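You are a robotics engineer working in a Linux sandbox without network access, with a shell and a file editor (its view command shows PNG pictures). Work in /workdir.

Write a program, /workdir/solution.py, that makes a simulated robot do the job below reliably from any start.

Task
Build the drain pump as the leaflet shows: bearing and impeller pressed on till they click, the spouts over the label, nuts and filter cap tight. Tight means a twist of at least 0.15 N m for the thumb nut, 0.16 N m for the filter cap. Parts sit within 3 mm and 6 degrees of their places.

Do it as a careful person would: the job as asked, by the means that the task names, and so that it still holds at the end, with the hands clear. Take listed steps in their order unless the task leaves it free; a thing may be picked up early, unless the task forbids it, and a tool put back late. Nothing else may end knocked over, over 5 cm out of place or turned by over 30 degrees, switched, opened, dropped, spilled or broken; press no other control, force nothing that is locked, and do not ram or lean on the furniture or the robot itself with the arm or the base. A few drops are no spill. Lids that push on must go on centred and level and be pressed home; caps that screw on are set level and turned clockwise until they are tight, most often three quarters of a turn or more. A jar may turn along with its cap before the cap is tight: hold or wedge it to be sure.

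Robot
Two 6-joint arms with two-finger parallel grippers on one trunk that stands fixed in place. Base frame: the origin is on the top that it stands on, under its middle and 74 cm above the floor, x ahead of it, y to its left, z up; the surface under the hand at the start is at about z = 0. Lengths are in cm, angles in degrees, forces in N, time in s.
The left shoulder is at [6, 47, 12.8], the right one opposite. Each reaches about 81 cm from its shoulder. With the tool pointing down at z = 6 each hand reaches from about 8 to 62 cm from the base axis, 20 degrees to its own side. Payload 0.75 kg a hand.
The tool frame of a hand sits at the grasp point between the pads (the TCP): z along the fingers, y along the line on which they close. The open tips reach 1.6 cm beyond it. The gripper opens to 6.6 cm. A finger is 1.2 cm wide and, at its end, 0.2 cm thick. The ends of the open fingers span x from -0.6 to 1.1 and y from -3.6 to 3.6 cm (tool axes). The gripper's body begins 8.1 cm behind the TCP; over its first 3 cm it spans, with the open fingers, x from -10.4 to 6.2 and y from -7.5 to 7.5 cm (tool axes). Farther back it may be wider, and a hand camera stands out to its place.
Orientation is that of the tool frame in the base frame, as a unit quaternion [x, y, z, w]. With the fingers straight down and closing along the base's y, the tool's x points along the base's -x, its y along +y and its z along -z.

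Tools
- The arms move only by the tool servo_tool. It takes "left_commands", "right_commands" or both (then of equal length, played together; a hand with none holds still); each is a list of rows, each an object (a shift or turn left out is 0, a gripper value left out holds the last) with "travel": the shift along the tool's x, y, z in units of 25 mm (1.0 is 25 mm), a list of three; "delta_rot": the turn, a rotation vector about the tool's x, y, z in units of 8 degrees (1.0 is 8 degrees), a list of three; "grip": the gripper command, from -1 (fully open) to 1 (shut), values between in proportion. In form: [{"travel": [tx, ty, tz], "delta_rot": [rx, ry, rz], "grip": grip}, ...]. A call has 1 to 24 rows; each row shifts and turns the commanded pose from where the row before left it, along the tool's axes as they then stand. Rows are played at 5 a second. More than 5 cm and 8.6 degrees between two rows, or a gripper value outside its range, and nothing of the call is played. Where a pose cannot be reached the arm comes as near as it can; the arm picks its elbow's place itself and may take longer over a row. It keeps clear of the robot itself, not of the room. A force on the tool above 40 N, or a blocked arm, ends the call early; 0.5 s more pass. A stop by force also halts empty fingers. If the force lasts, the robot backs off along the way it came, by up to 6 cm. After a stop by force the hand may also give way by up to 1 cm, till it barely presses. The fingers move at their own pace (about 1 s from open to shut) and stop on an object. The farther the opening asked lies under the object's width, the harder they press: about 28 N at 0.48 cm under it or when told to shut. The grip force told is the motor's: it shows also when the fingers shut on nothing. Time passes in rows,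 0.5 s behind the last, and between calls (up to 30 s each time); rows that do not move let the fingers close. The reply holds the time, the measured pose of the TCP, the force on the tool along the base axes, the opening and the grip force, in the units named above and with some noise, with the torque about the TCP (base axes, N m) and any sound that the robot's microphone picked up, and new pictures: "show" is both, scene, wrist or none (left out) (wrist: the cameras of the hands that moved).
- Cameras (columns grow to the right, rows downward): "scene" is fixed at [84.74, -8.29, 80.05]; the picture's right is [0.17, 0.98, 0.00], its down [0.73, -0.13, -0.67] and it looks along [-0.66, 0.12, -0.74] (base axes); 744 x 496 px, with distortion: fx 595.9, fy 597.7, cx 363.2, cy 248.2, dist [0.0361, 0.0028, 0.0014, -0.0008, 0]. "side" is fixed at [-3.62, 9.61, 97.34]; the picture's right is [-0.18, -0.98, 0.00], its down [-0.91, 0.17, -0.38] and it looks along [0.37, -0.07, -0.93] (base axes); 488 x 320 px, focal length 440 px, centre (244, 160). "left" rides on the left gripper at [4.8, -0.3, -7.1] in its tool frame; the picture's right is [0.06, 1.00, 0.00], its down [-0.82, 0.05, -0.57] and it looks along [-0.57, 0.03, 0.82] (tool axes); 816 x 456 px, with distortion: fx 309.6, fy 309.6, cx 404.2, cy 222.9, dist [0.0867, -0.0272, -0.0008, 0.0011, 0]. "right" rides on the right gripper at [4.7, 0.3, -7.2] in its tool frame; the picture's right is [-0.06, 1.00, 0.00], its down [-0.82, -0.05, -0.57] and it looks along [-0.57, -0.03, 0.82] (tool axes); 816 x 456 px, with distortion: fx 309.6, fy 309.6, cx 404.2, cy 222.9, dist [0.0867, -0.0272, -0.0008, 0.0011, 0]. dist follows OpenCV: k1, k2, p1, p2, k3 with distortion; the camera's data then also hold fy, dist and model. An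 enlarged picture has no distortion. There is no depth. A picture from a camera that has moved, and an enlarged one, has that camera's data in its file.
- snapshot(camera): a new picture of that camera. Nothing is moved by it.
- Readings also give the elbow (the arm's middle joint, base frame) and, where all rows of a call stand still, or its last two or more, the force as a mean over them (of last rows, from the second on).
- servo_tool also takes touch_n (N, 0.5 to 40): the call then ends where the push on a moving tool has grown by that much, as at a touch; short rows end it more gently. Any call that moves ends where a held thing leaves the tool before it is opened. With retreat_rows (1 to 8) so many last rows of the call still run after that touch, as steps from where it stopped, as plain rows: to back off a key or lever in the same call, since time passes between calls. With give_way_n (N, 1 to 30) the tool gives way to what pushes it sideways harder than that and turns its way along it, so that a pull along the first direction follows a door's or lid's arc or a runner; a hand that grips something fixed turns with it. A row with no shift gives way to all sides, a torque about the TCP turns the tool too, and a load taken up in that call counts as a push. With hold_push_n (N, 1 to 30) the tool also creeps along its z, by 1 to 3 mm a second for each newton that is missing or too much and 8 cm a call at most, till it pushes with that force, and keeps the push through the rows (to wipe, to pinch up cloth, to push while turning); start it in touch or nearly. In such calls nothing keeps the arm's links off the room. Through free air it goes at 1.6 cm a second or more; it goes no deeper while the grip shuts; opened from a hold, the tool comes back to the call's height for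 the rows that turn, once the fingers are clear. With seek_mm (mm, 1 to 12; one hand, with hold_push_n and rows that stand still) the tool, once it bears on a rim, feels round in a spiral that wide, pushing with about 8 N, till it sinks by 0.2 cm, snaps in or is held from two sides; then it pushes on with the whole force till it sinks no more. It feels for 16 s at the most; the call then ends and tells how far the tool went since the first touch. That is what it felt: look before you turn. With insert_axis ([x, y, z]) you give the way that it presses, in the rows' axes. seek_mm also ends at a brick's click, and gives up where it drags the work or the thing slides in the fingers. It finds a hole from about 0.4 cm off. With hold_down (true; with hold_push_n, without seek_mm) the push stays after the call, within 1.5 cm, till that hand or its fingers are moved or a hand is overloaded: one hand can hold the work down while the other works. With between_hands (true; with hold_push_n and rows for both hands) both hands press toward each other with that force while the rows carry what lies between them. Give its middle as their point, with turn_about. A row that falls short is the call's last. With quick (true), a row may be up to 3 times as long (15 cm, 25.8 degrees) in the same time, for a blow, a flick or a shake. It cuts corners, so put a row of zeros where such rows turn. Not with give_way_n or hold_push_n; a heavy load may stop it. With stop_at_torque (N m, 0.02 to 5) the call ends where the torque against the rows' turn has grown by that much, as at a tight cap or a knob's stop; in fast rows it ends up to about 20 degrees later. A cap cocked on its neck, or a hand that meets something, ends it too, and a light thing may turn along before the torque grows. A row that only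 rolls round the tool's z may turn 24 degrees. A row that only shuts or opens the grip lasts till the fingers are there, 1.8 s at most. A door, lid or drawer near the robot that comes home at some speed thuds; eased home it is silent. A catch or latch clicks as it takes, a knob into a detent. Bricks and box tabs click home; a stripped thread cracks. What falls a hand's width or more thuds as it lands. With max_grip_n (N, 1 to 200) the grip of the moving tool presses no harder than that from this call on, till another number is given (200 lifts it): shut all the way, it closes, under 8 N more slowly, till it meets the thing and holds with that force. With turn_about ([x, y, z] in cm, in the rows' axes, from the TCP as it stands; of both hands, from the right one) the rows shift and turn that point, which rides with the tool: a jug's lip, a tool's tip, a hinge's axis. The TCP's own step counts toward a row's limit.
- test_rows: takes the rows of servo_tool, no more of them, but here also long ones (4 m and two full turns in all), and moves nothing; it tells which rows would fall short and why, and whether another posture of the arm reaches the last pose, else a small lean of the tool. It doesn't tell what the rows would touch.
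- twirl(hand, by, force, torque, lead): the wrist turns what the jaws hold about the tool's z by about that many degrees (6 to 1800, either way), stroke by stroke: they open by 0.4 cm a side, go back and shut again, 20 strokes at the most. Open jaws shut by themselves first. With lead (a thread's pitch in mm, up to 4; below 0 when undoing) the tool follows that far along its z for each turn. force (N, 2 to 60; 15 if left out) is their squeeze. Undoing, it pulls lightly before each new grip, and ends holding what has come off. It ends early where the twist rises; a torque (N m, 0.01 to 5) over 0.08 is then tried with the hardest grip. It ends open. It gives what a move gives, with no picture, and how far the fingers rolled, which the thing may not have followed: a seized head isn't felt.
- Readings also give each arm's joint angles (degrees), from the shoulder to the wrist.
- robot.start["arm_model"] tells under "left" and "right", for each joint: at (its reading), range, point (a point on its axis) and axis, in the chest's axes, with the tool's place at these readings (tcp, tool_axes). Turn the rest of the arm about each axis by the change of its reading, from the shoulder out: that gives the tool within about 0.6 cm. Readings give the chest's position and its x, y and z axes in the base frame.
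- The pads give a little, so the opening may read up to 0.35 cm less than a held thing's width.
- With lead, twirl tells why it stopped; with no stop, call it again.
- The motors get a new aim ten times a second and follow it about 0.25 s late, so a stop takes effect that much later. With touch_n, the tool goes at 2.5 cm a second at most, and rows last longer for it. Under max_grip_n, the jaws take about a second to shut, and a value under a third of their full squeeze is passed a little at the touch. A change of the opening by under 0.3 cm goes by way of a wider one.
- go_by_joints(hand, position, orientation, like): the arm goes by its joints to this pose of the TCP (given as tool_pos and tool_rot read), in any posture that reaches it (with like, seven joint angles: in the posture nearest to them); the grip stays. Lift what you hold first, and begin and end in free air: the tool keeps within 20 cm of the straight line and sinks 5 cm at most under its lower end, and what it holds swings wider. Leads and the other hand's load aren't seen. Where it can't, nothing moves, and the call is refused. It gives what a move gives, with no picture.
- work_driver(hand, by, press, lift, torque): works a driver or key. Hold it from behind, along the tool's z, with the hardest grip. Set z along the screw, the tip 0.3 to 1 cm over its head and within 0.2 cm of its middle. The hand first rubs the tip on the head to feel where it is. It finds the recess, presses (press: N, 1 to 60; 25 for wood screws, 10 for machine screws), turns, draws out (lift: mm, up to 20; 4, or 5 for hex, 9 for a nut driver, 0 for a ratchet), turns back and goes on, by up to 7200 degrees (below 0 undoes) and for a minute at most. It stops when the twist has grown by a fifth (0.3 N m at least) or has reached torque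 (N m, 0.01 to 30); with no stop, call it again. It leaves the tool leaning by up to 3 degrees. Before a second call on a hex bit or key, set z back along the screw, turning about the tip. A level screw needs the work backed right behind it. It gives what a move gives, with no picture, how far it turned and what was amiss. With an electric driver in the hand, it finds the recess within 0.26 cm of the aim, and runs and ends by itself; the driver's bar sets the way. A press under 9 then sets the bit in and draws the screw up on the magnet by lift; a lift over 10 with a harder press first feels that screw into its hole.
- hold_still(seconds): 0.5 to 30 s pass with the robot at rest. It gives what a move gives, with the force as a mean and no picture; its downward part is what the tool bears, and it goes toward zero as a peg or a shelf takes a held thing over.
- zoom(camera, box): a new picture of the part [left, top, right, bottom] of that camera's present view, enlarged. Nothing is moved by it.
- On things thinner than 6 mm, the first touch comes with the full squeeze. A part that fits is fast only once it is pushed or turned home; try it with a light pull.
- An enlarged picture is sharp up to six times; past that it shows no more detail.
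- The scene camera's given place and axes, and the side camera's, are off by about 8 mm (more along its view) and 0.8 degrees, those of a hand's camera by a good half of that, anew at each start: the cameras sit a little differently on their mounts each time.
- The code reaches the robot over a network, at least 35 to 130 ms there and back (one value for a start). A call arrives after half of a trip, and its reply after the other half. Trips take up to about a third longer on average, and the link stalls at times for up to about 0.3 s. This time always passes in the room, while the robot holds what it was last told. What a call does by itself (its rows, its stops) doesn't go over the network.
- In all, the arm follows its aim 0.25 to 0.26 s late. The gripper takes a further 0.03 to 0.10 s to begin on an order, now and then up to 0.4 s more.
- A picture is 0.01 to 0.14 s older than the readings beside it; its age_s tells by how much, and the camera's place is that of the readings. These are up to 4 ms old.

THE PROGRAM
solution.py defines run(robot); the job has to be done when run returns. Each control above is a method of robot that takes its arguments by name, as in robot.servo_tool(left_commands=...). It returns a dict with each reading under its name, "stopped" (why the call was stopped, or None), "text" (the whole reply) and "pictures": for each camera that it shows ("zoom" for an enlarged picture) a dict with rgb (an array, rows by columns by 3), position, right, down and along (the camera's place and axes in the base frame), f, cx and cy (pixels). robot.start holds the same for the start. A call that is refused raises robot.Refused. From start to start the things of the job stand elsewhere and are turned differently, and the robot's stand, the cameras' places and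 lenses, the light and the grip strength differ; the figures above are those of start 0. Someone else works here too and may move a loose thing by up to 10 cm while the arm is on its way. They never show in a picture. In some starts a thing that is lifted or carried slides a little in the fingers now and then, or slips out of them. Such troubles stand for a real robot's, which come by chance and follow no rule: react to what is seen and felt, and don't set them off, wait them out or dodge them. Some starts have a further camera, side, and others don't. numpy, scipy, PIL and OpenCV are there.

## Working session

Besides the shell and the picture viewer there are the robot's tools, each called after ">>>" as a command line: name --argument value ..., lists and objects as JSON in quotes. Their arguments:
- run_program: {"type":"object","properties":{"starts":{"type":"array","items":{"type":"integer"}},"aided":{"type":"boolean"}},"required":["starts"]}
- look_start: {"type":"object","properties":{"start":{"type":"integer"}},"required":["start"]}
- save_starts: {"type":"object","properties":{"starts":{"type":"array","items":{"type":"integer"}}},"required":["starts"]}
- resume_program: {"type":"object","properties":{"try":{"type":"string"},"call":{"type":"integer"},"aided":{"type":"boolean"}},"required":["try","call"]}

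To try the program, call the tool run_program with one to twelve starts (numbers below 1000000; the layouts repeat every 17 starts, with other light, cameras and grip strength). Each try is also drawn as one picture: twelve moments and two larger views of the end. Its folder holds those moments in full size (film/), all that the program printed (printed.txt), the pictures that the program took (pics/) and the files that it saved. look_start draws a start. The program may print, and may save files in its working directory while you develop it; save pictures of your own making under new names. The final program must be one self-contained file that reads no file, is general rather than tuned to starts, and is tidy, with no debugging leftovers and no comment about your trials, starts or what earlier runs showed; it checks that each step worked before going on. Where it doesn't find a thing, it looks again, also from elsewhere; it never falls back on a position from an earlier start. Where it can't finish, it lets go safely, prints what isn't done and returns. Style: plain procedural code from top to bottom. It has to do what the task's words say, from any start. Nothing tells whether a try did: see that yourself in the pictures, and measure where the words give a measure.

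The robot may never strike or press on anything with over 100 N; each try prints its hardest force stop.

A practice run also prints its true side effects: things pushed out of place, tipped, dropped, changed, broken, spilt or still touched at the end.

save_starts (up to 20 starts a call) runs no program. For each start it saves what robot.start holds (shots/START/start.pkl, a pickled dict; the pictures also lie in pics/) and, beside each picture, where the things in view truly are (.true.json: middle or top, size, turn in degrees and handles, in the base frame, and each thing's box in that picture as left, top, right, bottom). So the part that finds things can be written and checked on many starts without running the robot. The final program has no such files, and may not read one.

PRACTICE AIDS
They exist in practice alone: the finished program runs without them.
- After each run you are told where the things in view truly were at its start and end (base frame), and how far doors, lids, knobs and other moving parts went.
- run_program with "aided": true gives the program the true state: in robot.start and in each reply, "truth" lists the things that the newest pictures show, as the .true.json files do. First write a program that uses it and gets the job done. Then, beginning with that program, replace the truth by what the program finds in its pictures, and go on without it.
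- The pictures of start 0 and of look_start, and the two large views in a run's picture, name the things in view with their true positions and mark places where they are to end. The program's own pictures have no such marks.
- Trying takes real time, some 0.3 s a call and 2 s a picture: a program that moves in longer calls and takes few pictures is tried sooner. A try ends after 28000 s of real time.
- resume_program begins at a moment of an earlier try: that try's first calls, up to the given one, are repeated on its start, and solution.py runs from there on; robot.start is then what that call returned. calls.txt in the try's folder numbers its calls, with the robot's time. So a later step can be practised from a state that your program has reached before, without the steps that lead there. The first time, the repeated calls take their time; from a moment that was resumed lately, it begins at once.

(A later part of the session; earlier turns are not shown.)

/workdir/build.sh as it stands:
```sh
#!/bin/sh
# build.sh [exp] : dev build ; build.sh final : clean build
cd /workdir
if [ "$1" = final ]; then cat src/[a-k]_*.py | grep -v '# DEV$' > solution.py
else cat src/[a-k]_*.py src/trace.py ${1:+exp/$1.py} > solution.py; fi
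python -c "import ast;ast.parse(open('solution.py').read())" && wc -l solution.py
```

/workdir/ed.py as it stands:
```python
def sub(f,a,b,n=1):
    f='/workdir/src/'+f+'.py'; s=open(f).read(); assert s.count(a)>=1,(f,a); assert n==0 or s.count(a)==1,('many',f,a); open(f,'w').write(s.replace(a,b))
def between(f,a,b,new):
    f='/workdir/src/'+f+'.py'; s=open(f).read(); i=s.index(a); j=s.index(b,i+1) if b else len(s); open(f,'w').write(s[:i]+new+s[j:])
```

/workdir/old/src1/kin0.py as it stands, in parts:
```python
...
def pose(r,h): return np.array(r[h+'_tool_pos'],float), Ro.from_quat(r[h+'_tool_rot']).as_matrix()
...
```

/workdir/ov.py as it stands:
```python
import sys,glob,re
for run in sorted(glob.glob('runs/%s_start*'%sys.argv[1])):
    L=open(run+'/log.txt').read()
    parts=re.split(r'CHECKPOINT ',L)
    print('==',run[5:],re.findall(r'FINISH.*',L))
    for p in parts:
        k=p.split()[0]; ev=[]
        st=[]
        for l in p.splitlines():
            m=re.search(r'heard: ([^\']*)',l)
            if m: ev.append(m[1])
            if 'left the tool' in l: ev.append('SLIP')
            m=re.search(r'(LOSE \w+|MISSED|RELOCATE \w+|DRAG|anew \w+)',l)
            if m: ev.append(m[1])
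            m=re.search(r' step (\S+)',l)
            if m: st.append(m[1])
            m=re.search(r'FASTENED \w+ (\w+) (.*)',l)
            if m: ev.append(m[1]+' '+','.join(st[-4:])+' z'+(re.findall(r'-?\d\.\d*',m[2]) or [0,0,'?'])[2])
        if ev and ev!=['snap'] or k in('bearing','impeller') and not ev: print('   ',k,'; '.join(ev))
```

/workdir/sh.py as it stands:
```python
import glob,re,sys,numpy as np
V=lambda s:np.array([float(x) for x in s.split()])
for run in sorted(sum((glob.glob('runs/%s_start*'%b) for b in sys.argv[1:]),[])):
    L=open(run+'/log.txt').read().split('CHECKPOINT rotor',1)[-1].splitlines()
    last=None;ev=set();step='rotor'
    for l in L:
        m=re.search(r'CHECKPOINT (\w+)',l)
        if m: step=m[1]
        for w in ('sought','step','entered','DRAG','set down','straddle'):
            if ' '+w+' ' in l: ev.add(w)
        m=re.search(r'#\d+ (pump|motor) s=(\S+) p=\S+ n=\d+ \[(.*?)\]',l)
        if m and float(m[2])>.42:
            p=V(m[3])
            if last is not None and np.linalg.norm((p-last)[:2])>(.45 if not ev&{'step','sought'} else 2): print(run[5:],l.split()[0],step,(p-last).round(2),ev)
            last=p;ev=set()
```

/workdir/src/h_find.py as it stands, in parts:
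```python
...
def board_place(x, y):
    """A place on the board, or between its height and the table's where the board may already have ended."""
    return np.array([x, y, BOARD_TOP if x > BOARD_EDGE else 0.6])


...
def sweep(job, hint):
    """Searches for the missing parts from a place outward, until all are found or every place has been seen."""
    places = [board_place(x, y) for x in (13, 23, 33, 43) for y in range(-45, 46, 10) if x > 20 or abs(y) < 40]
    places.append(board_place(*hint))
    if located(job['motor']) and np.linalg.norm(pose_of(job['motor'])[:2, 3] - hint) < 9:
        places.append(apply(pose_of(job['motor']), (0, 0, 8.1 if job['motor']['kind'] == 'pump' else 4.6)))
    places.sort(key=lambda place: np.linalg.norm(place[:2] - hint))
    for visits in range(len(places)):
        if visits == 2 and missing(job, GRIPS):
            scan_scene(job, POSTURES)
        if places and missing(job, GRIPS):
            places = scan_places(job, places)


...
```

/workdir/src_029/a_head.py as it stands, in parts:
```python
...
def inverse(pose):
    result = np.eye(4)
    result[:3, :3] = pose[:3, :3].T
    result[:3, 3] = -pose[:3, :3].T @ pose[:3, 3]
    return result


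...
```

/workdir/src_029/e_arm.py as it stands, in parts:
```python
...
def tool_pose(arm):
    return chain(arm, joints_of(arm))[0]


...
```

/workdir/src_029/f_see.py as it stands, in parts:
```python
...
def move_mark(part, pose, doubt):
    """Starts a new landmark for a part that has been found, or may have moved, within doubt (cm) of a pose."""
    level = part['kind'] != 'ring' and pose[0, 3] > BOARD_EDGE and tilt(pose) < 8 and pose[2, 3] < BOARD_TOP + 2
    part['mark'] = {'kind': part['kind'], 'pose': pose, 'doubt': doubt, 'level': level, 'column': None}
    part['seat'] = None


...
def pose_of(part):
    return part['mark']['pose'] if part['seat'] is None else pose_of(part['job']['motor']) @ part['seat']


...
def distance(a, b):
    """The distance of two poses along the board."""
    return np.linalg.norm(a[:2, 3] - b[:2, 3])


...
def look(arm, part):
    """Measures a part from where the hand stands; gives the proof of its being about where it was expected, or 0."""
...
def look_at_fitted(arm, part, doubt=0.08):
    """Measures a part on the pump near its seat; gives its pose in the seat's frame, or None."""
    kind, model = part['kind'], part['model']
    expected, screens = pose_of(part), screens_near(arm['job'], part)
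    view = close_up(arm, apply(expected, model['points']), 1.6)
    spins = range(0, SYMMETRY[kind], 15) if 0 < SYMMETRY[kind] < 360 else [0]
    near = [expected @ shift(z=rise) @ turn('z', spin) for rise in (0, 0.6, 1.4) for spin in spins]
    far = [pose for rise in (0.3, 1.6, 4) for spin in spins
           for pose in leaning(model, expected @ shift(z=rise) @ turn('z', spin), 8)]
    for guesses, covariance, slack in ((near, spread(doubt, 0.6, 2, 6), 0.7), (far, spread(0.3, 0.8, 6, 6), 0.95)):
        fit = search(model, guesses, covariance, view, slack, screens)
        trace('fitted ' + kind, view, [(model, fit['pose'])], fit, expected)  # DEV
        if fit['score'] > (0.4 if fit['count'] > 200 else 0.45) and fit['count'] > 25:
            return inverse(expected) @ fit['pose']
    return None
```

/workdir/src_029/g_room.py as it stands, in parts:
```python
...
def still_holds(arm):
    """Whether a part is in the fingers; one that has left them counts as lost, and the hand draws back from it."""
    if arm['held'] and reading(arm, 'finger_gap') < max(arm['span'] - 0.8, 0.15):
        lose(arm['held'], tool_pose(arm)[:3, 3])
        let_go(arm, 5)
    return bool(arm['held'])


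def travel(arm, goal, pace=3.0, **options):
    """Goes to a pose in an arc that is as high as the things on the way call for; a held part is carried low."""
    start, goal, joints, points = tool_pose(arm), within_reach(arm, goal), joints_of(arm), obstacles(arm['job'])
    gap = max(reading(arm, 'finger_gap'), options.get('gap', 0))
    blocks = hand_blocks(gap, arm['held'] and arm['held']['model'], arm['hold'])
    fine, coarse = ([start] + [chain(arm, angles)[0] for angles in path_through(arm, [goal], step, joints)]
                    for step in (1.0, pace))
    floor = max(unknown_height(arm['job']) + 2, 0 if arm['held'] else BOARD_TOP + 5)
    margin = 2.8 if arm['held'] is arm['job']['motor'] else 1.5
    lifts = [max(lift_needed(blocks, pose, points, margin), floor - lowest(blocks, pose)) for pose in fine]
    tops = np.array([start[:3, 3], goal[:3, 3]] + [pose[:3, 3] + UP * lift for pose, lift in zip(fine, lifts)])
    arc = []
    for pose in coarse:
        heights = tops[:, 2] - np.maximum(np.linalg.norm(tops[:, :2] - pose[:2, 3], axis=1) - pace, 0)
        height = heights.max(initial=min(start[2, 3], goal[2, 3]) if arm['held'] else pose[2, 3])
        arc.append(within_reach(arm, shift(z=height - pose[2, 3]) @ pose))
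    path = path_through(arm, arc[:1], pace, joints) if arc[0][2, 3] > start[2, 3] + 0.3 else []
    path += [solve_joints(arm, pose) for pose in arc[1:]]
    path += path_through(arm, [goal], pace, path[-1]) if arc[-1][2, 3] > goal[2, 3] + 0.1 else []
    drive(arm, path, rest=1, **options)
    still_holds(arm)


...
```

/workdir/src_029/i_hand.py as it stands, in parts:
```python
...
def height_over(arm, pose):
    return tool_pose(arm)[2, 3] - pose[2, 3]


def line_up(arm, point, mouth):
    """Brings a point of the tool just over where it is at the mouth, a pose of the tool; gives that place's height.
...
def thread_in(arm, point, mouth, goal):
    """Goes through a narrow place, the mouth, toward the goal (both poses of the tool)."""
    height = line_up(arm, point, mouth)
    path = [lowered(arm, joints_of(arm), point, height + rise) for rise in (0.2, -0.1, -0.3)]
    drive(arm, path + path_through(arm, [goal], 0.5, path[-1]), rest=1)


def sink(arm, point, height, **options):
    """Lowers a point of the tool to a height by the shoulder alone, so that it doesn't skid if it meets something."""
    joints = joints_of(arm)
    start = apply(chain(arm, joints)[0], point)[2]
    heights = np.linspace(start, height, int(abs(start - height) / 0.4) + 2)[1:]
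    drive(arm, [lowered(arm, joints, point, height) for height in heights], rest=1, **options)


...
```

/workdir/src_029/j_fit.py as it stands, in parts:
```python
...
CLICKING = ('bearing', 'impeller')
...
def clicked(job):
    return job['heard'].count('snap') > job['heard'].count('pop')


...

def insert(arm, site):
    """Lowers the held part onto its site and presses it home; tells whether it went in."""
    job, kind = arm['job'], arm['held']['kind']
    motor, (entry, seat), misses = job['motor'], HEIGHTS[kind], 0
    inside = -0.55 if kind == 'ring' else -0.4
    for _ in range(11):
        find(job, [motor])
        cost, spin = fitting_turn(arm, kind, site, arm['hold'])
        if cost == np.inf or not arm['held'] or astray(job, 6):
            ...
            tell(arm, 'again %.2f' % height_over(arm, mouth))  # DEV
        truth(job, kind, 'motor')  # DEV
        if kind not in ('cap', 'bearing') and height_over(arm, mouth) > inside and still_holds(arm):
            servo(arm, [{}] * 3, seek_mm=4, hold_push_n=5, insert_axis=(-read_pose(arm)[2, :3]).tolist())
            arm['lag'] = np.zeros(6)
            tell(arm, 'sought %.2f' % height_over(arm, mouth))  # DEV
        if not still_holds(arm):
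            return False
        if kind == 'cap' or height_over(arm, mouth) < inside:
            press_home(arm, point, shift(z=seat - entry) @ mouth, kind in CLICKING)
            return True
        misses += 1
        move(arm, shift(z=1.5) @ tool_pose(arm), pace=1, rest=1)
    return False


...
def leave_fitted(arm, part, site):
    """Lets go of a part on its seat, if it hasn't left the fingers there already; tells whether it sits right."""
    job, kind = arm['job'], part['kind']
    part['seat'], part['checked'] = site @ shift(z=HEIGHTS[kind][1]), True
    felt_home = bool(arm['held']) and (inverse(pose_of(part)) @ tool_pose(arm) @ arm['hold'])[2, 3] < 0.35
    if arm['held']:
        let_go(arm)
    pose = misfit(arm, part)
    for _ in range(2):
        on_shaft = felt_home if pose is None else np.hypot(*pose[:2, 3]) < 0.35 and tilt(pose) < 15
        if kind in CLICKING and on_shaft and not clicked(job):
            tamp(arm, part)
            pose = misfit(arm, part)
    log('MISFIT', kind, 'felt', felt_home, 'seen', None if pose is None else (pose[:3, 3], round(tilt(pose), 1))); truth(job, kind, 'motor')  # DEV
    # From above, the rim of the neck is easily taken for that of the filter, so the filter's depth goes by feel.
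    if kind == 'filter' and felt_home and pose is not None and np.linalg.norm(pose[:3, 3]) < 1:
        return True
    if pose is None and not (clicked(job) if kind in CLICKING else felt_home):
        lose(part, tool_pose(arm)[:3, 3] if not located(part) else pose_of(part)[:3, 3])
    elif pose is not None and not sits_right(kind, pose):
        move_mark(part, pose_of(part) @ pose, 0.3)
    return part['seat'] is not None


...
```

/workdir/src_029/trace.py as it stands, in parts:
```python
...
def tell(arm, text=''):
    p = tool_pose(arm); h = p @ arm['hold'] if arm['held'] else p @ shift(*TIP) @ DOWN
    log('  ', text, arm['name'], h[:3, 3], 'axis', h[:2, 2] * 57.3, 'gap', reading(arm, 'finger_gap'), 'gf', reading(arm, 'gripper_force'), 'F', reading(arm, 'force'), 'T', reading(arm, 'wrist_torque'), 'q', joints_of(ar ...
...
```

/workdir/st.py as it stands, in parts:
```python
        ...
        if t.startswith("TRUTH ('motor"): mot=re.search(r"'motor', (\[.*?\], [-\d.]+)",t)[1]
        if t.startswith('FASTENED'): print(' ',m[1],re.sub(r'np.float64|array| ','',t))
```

```bash
cd /workdir && PYTHONPATH=. python - <<'E'
from ed import *
sub('j_fit','''def insert(arm, site):''','''def approach(arm, point, mouth):
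    """Brings the held part down to just over the mouth, anew if it strays on the way; gives the mouth's height."""
    for _ in range(3):
        height = line_up(arm, point, mouth)
        if not still_holds(arm):
            break
        sink(arm, point, height + 0.1)
        tell(arm, 'neared %.2f' % height_over(arm, mouth))  # DEV
        if distance(tool_pose(arm) @ arm['hold'], mouth @ arm['hold']) < 0.22:
            break
    return height


def on_stud(arm, site):
    """Whether the held nut is on its stud, which it may have dragged along, rather than beside it."""
    motor = arm['job']['motor']
    if distance(tool_pose(arm) @ arm['hold'], pose_of(motor) @ site) > 0.35:
        move_mark(motor, pose_of(motor), 0.5)
        look(arm, motor)
    return distance(tool_pose(arm) @ arm['hold'], pose_of(motor) @ site) < 0.45


def insert(arm, site):''')
sub('j_fit','''        height = line_up(arm, point, mouth)
        if not still_holds(arm):
            return False
        sink(arm, point, height + 0.1)
        tell(arm, 'neared %.2f' % height_over(arm, mouth))  # DEV
        sink(arm, point, height - min''','''        height = approach(arm, point, mouth)
        if not arm['held']:
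            return False
        sink(arm, point, height - min''')
sub('j_fit','''        if kind == 'cap' or height_over(arm, mouth) < inside:''','''        if kind == 'cap' or height_over(arm, mouth) < inside and (kind != 'nut' or on_stud(arm, site)):''')
sub('j_fit','''    if pose is None and not (clicked(job) if kind in CLICKING else felt_home):''','''    if pose is None and not (clicked(job) if kind in CLICKING else felt_home and kind != 'nut'):''')
sub('f_see','''        if fit['score'] > (0.4 if fit['count'] > 200 else 0.45) and fit['count'] > 25:
            return inverse(expected) @ fit['pose']
''','''        pose = inverse(expected) @ fit['pose']
        if fit['score'] > (0.4 if fit['count'] > 200 else 0.45) and fit['count'] > 25 and pose[2, 3] > -0.7:
            return pose
''')
sub('g_room','''    margin = 2.8 if arm['held'] is arm['job']['motor'] else 1.5
''','''    margin = 1.5 if arm['held'] and arm['held'] is not arm['job']['motor'] else 2.8
''')
sub('h_find','''    places.append(board_place(*hint))
''','''    places += [board_place(3, y) for y in (-31, -21, -11, 11, 21, 31)] + [board_place(*hint)]
''')
E
./build.sh && (python mock.py 1 2 & python mock.py 5 9; wait) 2>&1 | cut -c1-220 | tail -40
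```

```text
2229 solution.py
The pump is built.
5  calls 532 t 748 cpu 21 visits 12 reloc ['housing', 'motor', 'bearing'] drags 0 hits {('housing', 'nut'): (4, 332, -0.2)}
The pump is built.
1  calls 490 t 697 cpu 23 visits 9 reloc ['nut', 'motor'] drags 0 hits {('motor', None): (6, 133, -0.1), ('housing', 'nut'): (5, 292, -0.2)}
The pump is built.
2  calls 477 t 666 cpu 17 visits 9 reloc ['motor'] drags 0 hits {('motor', None): (6, 121, -0.1), ('housing', 'nut'): (51, 205, -0.3)}
The pump is built.
9  calls 499 t 699 cpu 20 visits 10 reloc ['nut', 'motor'] drags 0 hits {('motor', None): (6, 143, -0.1), ('housing', 'nut'): (19, 377, -0.2)}
```

>>> run_program --starts '[85,87,89,90,92,93,94,95,96,98]'

```text
start 85: the program ran to its end; ended at 1147 s after 682 calls; force stops 3, the hardest at 52 N; side effects: none; picture: runs/030_start85/film.png
truly, at the start (base frame, cm): pump motor middle [27.2, 5.6, 5.6], turned 97.0 degrees; magnet rotor middle [27.6, 18.1, 4.0], turned -60.0 degrees; seal ring middle [34.3, 19.2, 2.0], turned -89.0 degrees; pump housing middle [40.6, -14.3, 4.7], turned -84.0 degrees; fluff filter middle [16.7, 34.2, 3.5], turned 163.0 degrees; brass bearing middle [34.7, 26.0, 1.5], turned 25.0 degrees; impeller middle [41.0, 19.5, 1.7], turned 29.0 degrees; thumb nut middle [22.3, -32.2, 1.7], turned 97.0 degrees; thumb nut middle [37.9, -3.2, 1.7], turned 132.0 degrees; thumb nut middle [16.9, -24.1, 1.7], turned 46.0 degrees; filter cap middle [24.1, -7.9, 2.9], turned -147.0 degrees; drain pump kit board middle [43.1, 0.8, 0.9], turned -89.0 degrees; leaflet middle [60.2, 1.1, 14.2], turned -89.0 degrees
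truly, at the end (base frame, cm): pump motor middle [23.7, 0.8, 5.6], turned 126.0 degrees; magnet rotor middle [24.6, 1.5, 4.6], turned -95.0 degrees; seal ring middle [24.6, 1.5, 5.8], turned -143.0 degrees; pump housing middle [24.6, 1.5, 9.3], turned 126.0 degrees; fluff filter middle [24.6, 1.4, 11.5], turned 126.0 degrees; brass bearing middle [24.6, 1.4, 5.8], turned 30.0 degrees; impeller middle [24.6, 1.5, 7.2], turned -37.0 degrees; thumb nut middle [24.1, 7.0, 9.7], turned 107.0 degrees; thumb nut middle [29.7, -0.9, 9.7], turned 73.0 degrees; thumb nut middle [20.1, -1.8, 9.7], turned -43.0 degrees; filter cap middle [24.6, 1.4, 13.8], turned -154.0 degrees
The pump is built.

start 87: the program ran to its end; ended at 906 s after 551 calls; force stops 0; side effects: none; picture: runs/030_start87/film.png
truly, at the start (base frame, cm): pump motor middle [18.3, -0.6, 5.6], turned -109.0 degrees; magnet rotor middle [40.4, 17.0, 4.0], turned 112.0 degrees; seal ring middle [33.2, 16.1, 2.0], turned -90.0 degrees; pump housing middle [36.8, -22.9, 4.7], turned -90.0 degrees; fluff filter middle [43.6, 25.3, 3.5], turned 160.0 degrees; brass bearing middle [15.6, 18.5, 1.5], turned 149.0 degrees; impeller middle [35.6, 8.9, 1.7], turned 113.0 degrees; thumb nut middle [18.9, 13.8, 1.7], turned -91.0 degrees; thumb nut middle [41.0, -3.4, 1.7], turned -147.0 degrees; thumb nut middle [35.1, -35.3, 1.7], turned -126.0 degrees; filter cap middle [16.6, -26.4, 2.9], turned -179.0 degrees; drain pump kit board middle [41.5, -2.5, 0.9], turned -90.0 degrees; leaflet middle [58.6, -2.6, 14.2], turned -90.0 degrees
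truly, at the end (base frame, cm): pump motor middle [26.9, 0.3, 5.6], turned -116.0 degrees; magnet rotor middle [25.9, 0.8, 4.6], turned 79.0 degrees; seal ring middle [26.0, 0.7, 5.8], turned -130.0 degrees; pump housing middle [25.9, 0.7, 9.3], turned -116.0 degrees; fluff filter middle [26.1, 0.7, 11.5], turned 109.0 degrees; brass bearing middle [25.9, 0.7, 5.8], turned 115.0 degrees; impeller middle [25.9, 0.8, 7.2], turned 50.0 degrees; thumb nut middle [25.5, 6.3, 9.7], turned -156.0 degrees; thumb nut middle [31.0, -1.7, 9.7], turned 153.0 degrees; thumb nut middle [21.3, -2.4, 9.7], turned -129.0 degrees; filter cap middle [26.0, 0.7, 13.8], turned -169.0 degrees
The pump is built.

start 89: the program ran to its end; ended at 1332 s after 670 calls; force stops 0; side effects: none; picture: runs/030_start89/film.png
truly, at the start (base frame, cm): pump motor middle [40.1, 14.1, 5.6], turned -101.0 degrees; magnet rotor middle [30.2, 45.9, 4.0], turned 87.0 degrees; seal ring middle [32.7, 26.5, 2.0], turned -88.0 degrees; pump housing middle [38.5, -7.9, 4.7], turned -19.0 degrees; fluff filter middle [21.2, 44.8, 3.5], turned -138.0 degrees; brass bearing middle [36.8, 33.4, 1.5], turned 2.0 degrees; impeller middle [17.1, 19.5, 1.7], turned -68.0 degrees; thumb nut middle [21.0, 12.5, 1.7], turned 5.0 degrees; thumb nut middle [27.4, -24.6, 1.7], turned -151.0 degrees; thumb nut middle [20.0, 1.0, 1.7], turned 73.0 degrees; filter cap middle [35.5, -30.9, 2.9], turned -110.0 degrees; drain pump kit board middle [41.9, 8.4, 0.9], turned -88.0 degrees; leaflet middle [59.0, 9.1, 14.2], turned -88.0 degrees
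truly, at the end (base frame, cm): pump motor middle [27.1, 0.4, 5.6], turned -112.0 degrees; magnet rotor middle [26.1, 0.8, 4.6], turned 24.0 degrees; seal ring middle [26.1, 0.8, 5.8], turned -129.0 degrees; pump housing middle [26.0, 0.8, 9.3], turned -112.0 degrees; fluff filter middle [26.2, 0.8, 11.5], turned 113.0 degrees; brass bearing middle [26.1, 0.8, 5.8], turned -95.0 degrees; impeller middle [26.1, 0.8, 7.2], turned -123.0 degrees; thumb nut middle [21.6, -2.6, 9.7], turned -94.0 degrees; thumb nut middle [31.2, -1.3, 9.7], turned 139.0 degrees; thumb nut middle [25.3, 6.4, 9.7], turned 70.0 degrees; filter cap middle [26.1, 0.8, 13.8], turned -74.0 degrees; drain pump kit board middle [42.0, 8.4, 0.9], turned -88.0 degrees
The pump is built.

start 90: the program ran to its end; ended at 1306 s after 753 calls; force stops 0; side effects: none; picture: runs/030_start90/film.png
truly, at the start (base frame, cm): pump motor middle [38.8, 1.5, 5.6], turned -176.0 degrees; magnet rotor middle [27.4, 6.0, 4.0], turned -38.0 degrees; seal ring middle [34.2, 20.3, 2.0], turned -92.0 degrees; pump housing middle [17.9, -10.2, 4.7], turned -101.0 degrees; fluff filter middle [28.5, 12.6, 3.5], turned 121.0 degrees; brass bearing middle [14.6, 4.5, 1.2], turned -94.0 degrees; impeller middle [25.8, 27.7, 1.7], turned -107.0 degrees; thumb nut middle [17.1, 9.8, 1.7], turned -151.0 degrees; thumb nut middle [15.4, -25.1, 1.7], turned -130.0 degrees; thumb nut middle [31.1, -18.2, 1.7], turned -150.0 degrees; filter cap middle [42.6, -14.3, 2.9], turned -60.0 degrees; drain pump kit board middle [42.1, 1.6, 0.9], turned -92.0 degrees; leaflet middle [59.2, 1.0, 14.2], turned -92.0 degrees
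truly, at the end (base frame, cm): pump motor middle [25.4, 0.1, 5.6], turned 129.0 degrees; magnet rotor middle [26.3, 0.9, 4.6], turned -76.0 degrees; seal ring middle [26.3, 0.9, 5.8], turned -133.0 degrees; pump housing middle [26.3, 0.9, 9.3], turned 129.0 degrees; fluff filter middle [26.3, 1.0, 11.5], turned 84.0 degrees; brass bearing middle [26.3, 0.8, 5.8], turned 157.0 degrees; impeller middle [26.3, 0.9, 7.2], turned -142.0 degrees; thumb nut middle [31.5, -1.2, 9.7], turned 142.0 degrees; thumb nut middle [25.4, 6.4, 9.7], turned -110.0 degrees; thumb nut middle [21.9, -2.7, 9.7], turned -179.0 degrees; filter cap middle [26.2, 0.9, 13.8], turned -61.0 degrees
The pump is built.

start 92: the program ran to its end; ended at 978 s after 564 calls; force stops 0; side effects: none; picture: runs/030_start92/film.png
truly, at the start (base frame, cm): pump motor middle [23.8, -3.5, 5.6], turned -166.0 degrees; magnet rotor middle [24.9, -22.1, 4.0], turned -50.0 degrees; seal ring middle [34.1, 14.8, 2.0], turned -91.0 degrees; pump housing middle [37.4, -24.3, 4.7], turned -91.0 degrees; fluff filter middle [29.3, 30.8, 3.5], turned 5.0 degrees; brass bearing middle [25.8, 23.4, 1.5], turned 54.0 degrees; impeller middle [18.1, 24.1, 1.7], turned 129.0 degrees; thumb nut middle [26.8, -42.6, 1.7], turned -94.0 degrees; thumb nut middle [40.6, 3.8, 1.7], turned -9.0 degrees; thumb nut middle [36.1, -15.0, 1.7], turned -113.0 degrees; filter cap middle [18.1, -35.8, 2.9], turned 109.0 degrees; drain pump kit board middle [42.3, -3.8, 0.9], turned -91.0 degrees; leaflet middle [59.4, -4.1, 14.2], turned -91.0 degrees
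truly, at the end (base frame, cm): pump motor middle [22.0, -0.2, 5.6], turned 141.0 degrees; magnet rotor middle [22.7, 0.7, 4.6], turned -57.0 degrees; seal ring middle [22.7, 0.7, 5.8], turned -116.0 degrees; pump housing middle [22.7, 0.8, 9.3], turned 141.0 degrees; fluff filter middle [22.8, 0.7, 11.5], turned -84.0 degrees; brass bearing middle [22.7, 0.7, 5.8], turned -10.0 degrees; impeller middle [22.7, 0.7, 7.2], turned 121.0 degrees; thumb nut middle [28.2, -0.2, 9.7], turned -109.0 degrees; thumb nut middle [20.7, 5.9, 9.7], turned -67.0 degrees; thumb nut middle [19.2, -3.7, 9.7], turned -138.0 degrees; filter cap middle [22.6, 0.7, 13.8], turned 104.0 degrees
The pump is built.

start 93: the program ran to its end; ended at 1040 s after 591 calls; force stops 0; side effects: none; picture: runs/030_start93/film.png
truly, at the start (base frame, cm): pump motor middle [21.8, -10.8, 5.6], turned 180.0 degrees; magnet rotor middle [30.4, 3.3, 4.0], turned -1.0 degrees; seal ring middle [32.1, 11.1, 2.0], turned -87.0 degrees; pump housing middle [31.6, -37.2, 4.7], turned 18.0 degrees; fluff filter middle [34.6, 26.9, 3.5], turned -150.0 degrees; brass bearing middle [26.2, 24.3, 1.5], turned -114.0 degrees; impeller middle [43.7, 1.6, 1.7], turned -86.0 degrees; thumb nut middle [43.6, -34.3, 1.7], turned 56.0 degrees; thumb nut middle [19.7, -23.1, 1.7], turned -69.0 degrees; thumb nut middle [14.8, -32.6, 1.0], turned 137.0 degrees; filter cap middle [40.3, -13.8, 2.9], turned -110.0 degrees; drain pump kit board middle [41.5, -7.0, 0.9], turned -87.0 degrees; leaflet middle [58.6, -6.1, 14.2], turned -87.0 degrees
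truly, at the end (base frame, cm): pump motor middle [24.2, -3.4, 5.6], turned 144.0 degrees; magnet rotor middle [24.9, -2.5, 4.6], turned -17.0 degrees; seal ring middle [24.9, -2.5, 5.8], turned -104.0 degrees; pump housing middle [24.9, -2.4, 9.3], turned 144.0 degrees; fluff filter middle [24.8, -2.4, 11.5], turned 99.0 degrees; brass bearing middle [24.9, -2.5, 5.8], turned -107.0 degrees; impeller middle [24.9, -2.5, 7.2], turned -21.0 degrees; thumb nut middle [21.6, -7.0, 9.7], turned 74.0 degrees; thumb nut middle [30.5, -3.1, 9.7], turned -136.0 degrees; thumb nut middle [22.6, 2.6, 9.7], turned 132.0 degrees; filter cap middle [24.9, -2.4, 13.8], turned -88.0 degrees; drain pump kit board middle [41.6, -7.0, 0.9], turned -87.0 degrees
The pump is built.

start 94: the program ran to its end; ended at 999 s after 613 calls; force stops 0; side effects: none; picture: runs/030_start94/film.png
truly, at the start (base frame, cm): pump motor middle [13.0, -22.9, 5.3], turned 53.0 degrees; magnet rotor middle [34.6, -14.3, 4.0], turned -58.0 degrees; seal ring middle [34.4, 15.8, 2.0], turned -90.0 degrees; pump housing middle [38.3, -23.2, 4.7], turned -90.0 degrees; fluff filter middle [39.4, 6.1, 3.5], turned -81.0 degrees; brass bearing middle [34.5, 36.0, 1.5], turned 119.0 degrees; impeller middle [46.7, 0.1, 1.7], turned -13.0 degrees; thumb nut middle [28.4, 10.2, 1.7], turned 5.0 degrees; thumb nut middle [19.1, 2.4, 1.7], turned -112.0 degrees; thumb nut middle [25.8, -14.5, 1.7], turned -164.0 degrees; filter cap middle [37.0, -33.6, 2.9], turned -175.0 degrees; drain pump kit board middle [42.9, -2.7, 0.9], turned -90.0 degrees; leaflet middle [60.0, -2.7, 14.2], turned -90.0 degrees
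truly, at the end (base frame, cm): pump motor middle [22.1, 2.5, 5.6], turned 33.0 degrees; magnet rotor middle [22.7, 1.6, 4.6], turned -37.0 degrees; seal ring middle [22.7, 1.6, 5.8], turned -111.0 degrees; pump housing middle [22.8, 1.6, 9.3], turned 32.0 degrees; fluff filter middle [22.7, 1.6, 11.5], turned -73.0 degrees; brass bearing middle [22.7, 1.6, 5.8], turned 86.0 degrees; impeller middle [22.7, 1.6, 7.2], turned 1.0 degrees; thumb nut middle [28.3, 1.9, 9.7], turned 31.0 degrees; thumb nut middle [20.2, -3.4, 9.7], turned -147.0 degrees; thumb nut middle [19.7, 6.3, 9.7], turned -146.0 degrees; filter cap middle [22.7, 1.6, 13.8], turned -127.0 degrees
The pump is built.

start 95: the program ran to its end; ended at 1003 s after 570 calls; force stops 0; side effects: none; picture: runs/030_start95/film.png
truly, at the start (base frame, cm): pump motor middle [18.9, -22.5, 5.6], turned -43.0 degrees; magnet rotor middle [43.7, -4.1, 4.0], turned 3.0 degrees; seal ring middle [32.2, 14.1, 2.0], turned -90.0 degrees; pump housing middle [38.6, -18.8, 4.7], turned 90.0 degrees; fluff filter middle [37.9, 33.6, 3.5], turned -115.0 degrees; brass bearing middle [34.3, 25.0, 1.5], turned -30.0 degrees; impeller middle [24.1, 13.3, 1.7], turned -48.0 degrees; thumb nut middle [16.3, -2.5, 1.7], turned 94.0 degrees; thumb nut middle [23.6, -10.9, 1.7], turned 109.0 degrees; thumb nut middle [36.6, -30.3, 1.7], turned 130.0 degrees; filter cap middle [26.9, -39.8, 2.9], turned -125.0 degrees; drain pump kit board middle [40.6, -4.5, 0.9], turned -90.0 degrees; leaflet middle [57.6, -4.6, 14.2], turned -90.0 degrees
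truly, at the end (base frame, cm): pump motor middle [24.2, 0.7, 5.6], turned -81.0 degrees; magnet rotor middle [23.1, 0.5, 4.6], turned -51.0 degrees; seal ring middle [23.1, 0.5, 5.8], turned -155.0 degrees; pump housing middle [23.0, 0.5, 9.3], turned -80.0 degrees; fluff filter middle [23.1, 0.5, 11.5], turned 100.0 degrees; brass bearing middle [23.1, 0.5, 5.8], turned -77.0 degrees; impeller middle [23.1, 0.5, 7.2], turned -36.0 degrees; thumb nut middle [19.6, 4.8, 9.7], turned 97.0 degrees; thumb nut middle [28.6, 1.4, 9.7], turned -24.0 degrees; thumb nut middle [21.1, -4.7, 9.7], turned 138.0 degrees; filter cap middle [23.1, 0.5, 13.8], turned -71.0 degrees
The pump is built.

start 96: the program ran to its end; ended at 1005 s after 605 calls; force stops 0; side effects: none; picture: runs/030_start96/film.png
truly, at the start (base frame, cm): pump motor middle [30.2, 5.3, 5.6], turned -17.0 degrees; magnet rotor middle [16.1, 24.9, 4.0], turned 22.0 degrees; seal ring middle [33.5, 19.9, 2.0], turned -90.0 degrees; pump housing middle [35.2, -38.0, 4.7], turned -86.0 degrees; fluff filter middle [43.3, 19.5, 3.5], turned -10.0 degrees; brass bearing middle [16.7, -0.4, 1.5], turned 28.0 degrees; impeller middle [36.4, 39.2, 1.7], turned 167.0 degrees; thumb nut middle [34.1, -6.8, 1.7], turned 9.0 degrees; thumb nut middle [42.1, -27.4, 1.7], turned 175.0 degrees; thumb nut middle [39.8, -8.6, 1.7], turned -60.0 degrees; filter cap middle [16.1, -25.8, 2.9], turned 115.0 degrees; drain pump kit board middle [41.9, 1.3, 0.9], turned -90.0 degrees; leaflet middle [59.0, 1.2, 14.2], turned -90.0 degrees
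truly, at the end (base frame, cm): pump motor middle [26.0, -0.9, 5.6], turned -19.0 degrees; magnet rotor middle [25.7, -1.9, 4.6], turned -29.0 degrees; seal ring middle [25.8, -2.0, 5.8], turned -151.0 degrees; pump housing middle [25.7, -2.0, 9.3], turned -19.0 degrees; fluff filter middle [25.7, -2.0, 11.5], turned -63.0 degrees; brass bearing middle [25.7, -2.0, 5.8], turned 49.0 degrees; impeller middle [25.7, -1.9, 7.2], turned 117.0 degrees; thumb nut middle [20.2, -3.1, 9.7], turned 44.0 degrees; thumb nut middle [29.4, -6.2, 9.7], turned -123.0 degrees; thumb nut middle [27.5, 3.3, 9.7], turned -87.0 degrees; filter cap middle [25.7, -2.0, 13.8], turned 111.0 degrees
The pump is built.

start 98: the program ran to its end; ended at 1077 s after 648 calls; force stops 0; side effects: none; picture: runs/030_start98/film.png
truly, at the start (base frame, cm): pump motor middle [36.8, 1.4, 5.6], turned 150.0 degrees; magnet rotor middle [31.9, -10.1, 4.0], turned 60.0 degrees; seal ring middle [34.1, 15.0, 2.0], turned -92.0 degrees; pump housing middle [41.0, -25.2, 4.7], turned 1.0 degrees; fluff filter middle [11.6, 4.6, 1.9], turned -96.0 degrees; brass bearing middle [17.2, 22.7, 1.5], turned 26.0 degrees; impeller middle [15.8, 10.9, 1.7], turned 75.0 degrees; thumb nut middle [25.0, -1.2, 1.7], turned 147.0 degrees; thumb nut middle [22.6, -9.4, 1.7], turned -170.0 degrees; thumb nut middle [16.4, -18.8, 1.7], turned 8.0 degrees; filter cap middle [25.4, -35.7, 2.9], turned -28.0 degrees; drain pump kit board middle [42.0, -3.7, 0.9], turned -92.0 degrees; leaflet middle [59.1, -4.3, 14.2], turned -92.0 degrees
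truly, at the end (base frame, cm): pump motor middle [25.5, 0.9, 5.6], turned 150.0 degrees; magnet rotor middle [26.1, 1.9, 4.6], turned 72.0 degrees; seal ring middle [26.0, 1.8, 5.8], turned -98.0 degrees; pump housing middle [26.1, 1.9, 9.3], turned 149.0 degrees; fluff filter middle [26.1, 1.9, 11.5], turned -76.0 degrees; brass bearing middle [26.1, 1.8, 5.8], turned 58.0 degrees; impeller middle [26.1, 1.9, 7.2], turned 60.0 degrees; thumb nut middle [23.3, 6.7, 9.7], turned 165.0 degrees; thumb nut middle [23.3, -3.0, 9.7], turned 163.0 degrees; thumb nut middle [31.7, 1.8, 9.7], turned -57.0 degrees; filter cap middle [26.1, 1.8, 13.8], turned 4.0 degrees
The pump is built.
```

```bash
cd /workdir && cp -r src src_030 && python ov.py 030 | cut -c1-260; python sh.py 030 | cut -c1-200; python st3.py 030 | sed 's/np.float64//g'
```

```text
== 030_start85 ['FINISH [] MB 331 real 2269 cpu 106']
    motor RELOCATE cap; RELOCATE motor
    nut True 0.11,0.07,0.27,0.28 z0.01
    nut True 0.10,0.14,0.23,0.29 z0.04
    nut LOSE nut; RELOCATE nut; MISSED; RELOCATE nut; RELOCATE nut; SLIP; LOSE nut; LOSE nut; True 0.08,0.09,0.26,0.27 z0.05
    cap True 0.14,0.21,0.23,0.30 z-0.05
== 030_start87 ['FINISH [] MB 307 real 1913 cpu 63']
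    motor RELOCATE motor
    nut True 0.16,0.10,0.02,0.23 z0.03
    nut True 0.13,0.16,0.23,0.28 z-0.
    nut True 0.19,0.14,0.06,0.27 z0.03
    cap True 0.03,0.04,0.22,0.32 z-0.09
== 030_start89 ['FINISH [] MB 363 real 2824 cpu 362']
    [3 LOSE cap; LOSE cap; LOSE cap; anew cap
    motor RELOCATE nut; RELOCATE motor
    nut True 0.07,0.15,0.26,0.31 z-0.
    nut True 0.05,0.15,0.27,0.33 z0.
    nut True 0.09,0.18,0.26,0.33 z0.06; False 0.09,0.18,0.26,0.33 z0.06; True 0.14,0.17,0.31,0.41 z0.04
    cap True 0.09,0.09,0.27,0.30 z-0.06
== 030_start90 ['FINISH [] MB 320 real 2837 cpu 307']
    [3 LOSE bearing; LOSE bearing; anew housing; LOSE bearing
    motor RELOCATE housing; RELOCATE motor
    bearing RELOCATE bearing; snap
    nut True 0.08,0.08,0.26,0.34 z0.
    nut True 0.04,0.14,0.20,0.34 z0.03
    nut True 0.11,0.09,0.22,0.26 z0.05
    cap True 0.14,0.20,0.29,0.34 z-0.05
== 030_start92 ['FINISH [] MB 305 real 2121 cpu 82']
    [3 anew housing
    motor RELOCATE motor
    nut True 0.17,0.17,0.24,0.36 z-0.01
    nut True 0.16,0.11,0.04,0.26 z0.08
    nut True 0.12,0.19,0.19,0.29 z0.08
    cap True 0.04,0.08,0.27,0.32 z-0.02
== 030_start93 ['FINISH [] MB 368 real 2381 cpu 189']
    [3 LOSE nut
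    motor RELOCATE motor
    nut True 0.12,0.19,0.20,0.28 z0.14
    nut True 0.09,0.15,0.21,0.31 z0.06
    nut RELOCATE nut; RELOCATE nut; LOSE nut; True 0.09,0.10,0.21,0.27 z0.07
    cap True 0.13,0.18,0.23,0.32 z0.
== 030_start94 ['FINISH [] MB 348 real 2155 cpu 101']
    motor RELOCATE nut; RELOCATE motor
    bearing SLIP; LOSE bearing; snap
    nut True 0.19,0.18,0.25,0.30 z0.08
    nut True 0.14,0.05,0.30,0.35 z0.04
    nut True 0.15,0.08,0.31,0.26 z0.08
    cap True 0.15,0.19,0.28,0.32 z-0.05
== 030_start95 ['FINISH [] MB 374 real 2102 cpu 131']
    motor RELOCATE nut; RELOCATE motor
    nut True 0.13,0.15,0.25,0.27 z0.03
    nut True 0.12,0.10,0.32,0.45 z0.02
    nut True 0.04,0.11,0.24,0.24 z0.04
    cap True 0.08,0.05,0.23,0.27 z-0.05
== 030_start96 ['FINISH [] MB 355 real 2111 cpu 77']
    [3 anew nut
    motor RELOCATE bearing; RELOCATE motor
    nut True 0.02,0.09,0.26,0.36 z0.03
    nut True 0.11,0.09,0.25,0.29 z0.05
    nut True 0.16,0.21,0.19,0.40 z0.02
    cap True 0.06,0.11,0.26,0.30 z-0.05
== 030_start98 ['FINISH [] MB 316 real 2194 cpu 82']
    motor RELOCATE nut; RELOCATE nut; RELOCATE motor
    nut True 0.13,0.20,0.27,0.32 z0.03
    nut True 0.15,0.06,0.29,0.30 z-0.04
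    nut True 0.06,0.07,0.28,0.28 z0.
    filter RELOCATE filter
    cap True 0.05,0.09,0.30,0.29 z-0.07
030_start85 [516 nut [0.35 0.73 0.  ] {'set down'}
030_start89 [559 nut [0.6  2.15 0.06] {'step', 'straddle'}
030_start89 [624 cap [ 0.9  -0.22 -0.01] {'entered'}
030_start90 [573 nut [ 1.18 -2.14  0.01] {'step', 'straddle'}
030_start96 [333 nut [ 1.35 -2.59 -0.02] {'step', 'straddle'}
rotor 10 near pct [0.08 0.14 0.15 0.17] seek rate by bin [(5, 0), (4, 0), (1, 0), (0, 0), (0, 0), (0, 0)]
    pressed h [0.02 0.04 0.06 0.17 0.17] off [0.14 0.16 0.17 0.17]
bearing 13 near pct [0.15 0.19 0.22 0.24] seek rate by bin [(2, 0), (5, 0), (3, 0), (3, 0), (0, 0), (0, 0)]
    pressed h [-0.03 -0.03  0.02  0.05  0.05] off [0.12 0.14 0.14 0.15]
impeller 15 near pct [0.16 0.25 0.27 0.28] seek rate by bin [(4, 0), (2, 0), (4, 1), (1, 0), (4, 0), (0, 0)]
    pressed h [-0.07 -0.07 -0.01  0.03  0.03] off [0.09 0.15 0.15 0.16]
ring 13 near pct [0.1  0.18 0.26 0.29] seek rate by bin [(5, 4), (4, 3), (1, 1), (1, 0), (2, 0), (0, 0)]
    pressed h [-0.05 -0.05 -0.02  0.07  0.07] off [0.16 0.63 0.71 0.79]
       030_start93 0.07 (-0.84, (0.35)) (-0.05, (0.38)) True
       030_start96 0.1 (-0.73, (0.4)) (0.06, (0.61)) True
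       030_start98 0.07 (-0.86, (0.78)) (-0.04, (0.79)) True
housing 11 near pct [0.14 0.15 0.21 0.26] seek rate by bin [(4, 0), (4, 1), (1, 0), (1, 0), (1, 0), (0, 0)]
    pressed h [-0.17 -0.14 -0.04  0.08  0.12] off [0.12 0.2  0.22 0.24]
       030_start87 0.15 (-0.99, (0.4)) (-0.17, (0.24)) True
nut 36 near pct [0.13 0.2  0.24 0.36] seek rate by bin [(11, 3), (10, 3), (6, 2), (7, 1), (1, 0), (1, 1)]
    pressed h [-0.8  -0.41 -0.01  0.08  0.15] off [0.14 0.32 0.36 0.44]
       030_start85 0.05 (-0.8, (0.48)) (-0.58, (0.36)) True
       030_start85 0.09 (-0.9, (0.34)) (-0.8, (0.31)) True
       030_start90 0.04 (-0.84, (0.42)) (-0.16, (0.44)) True
       030_start98 0.36 (-0.9, (0.32)) (-0.21, (0.36)) True
filter 10 near pct [0.12 0.18 0.2  0.2 ] seek rate by bin [(4, 2), (3, 0), (3, 0), (0, 0), (0, 0), (0, 0)]
    pressed h [-0.04 -0.03  0.    0.05  0.06] off [0.1  0.13 0.24 0.35]
       030_start96 0.1 (-4.09, (0.33)) (0.0, (0.35)) True
cap 11 near pct [0.13 0.19 0.22 0.36] seek rate by bin [(5, 0), (2, 0), (2, 0), (1, 0), (0, 0), (1, 0)]
    pressed h [-0.1  -0.1  -0.08 -0.02 -0.01] off [0.06 0.1  0.13 0.16]
```

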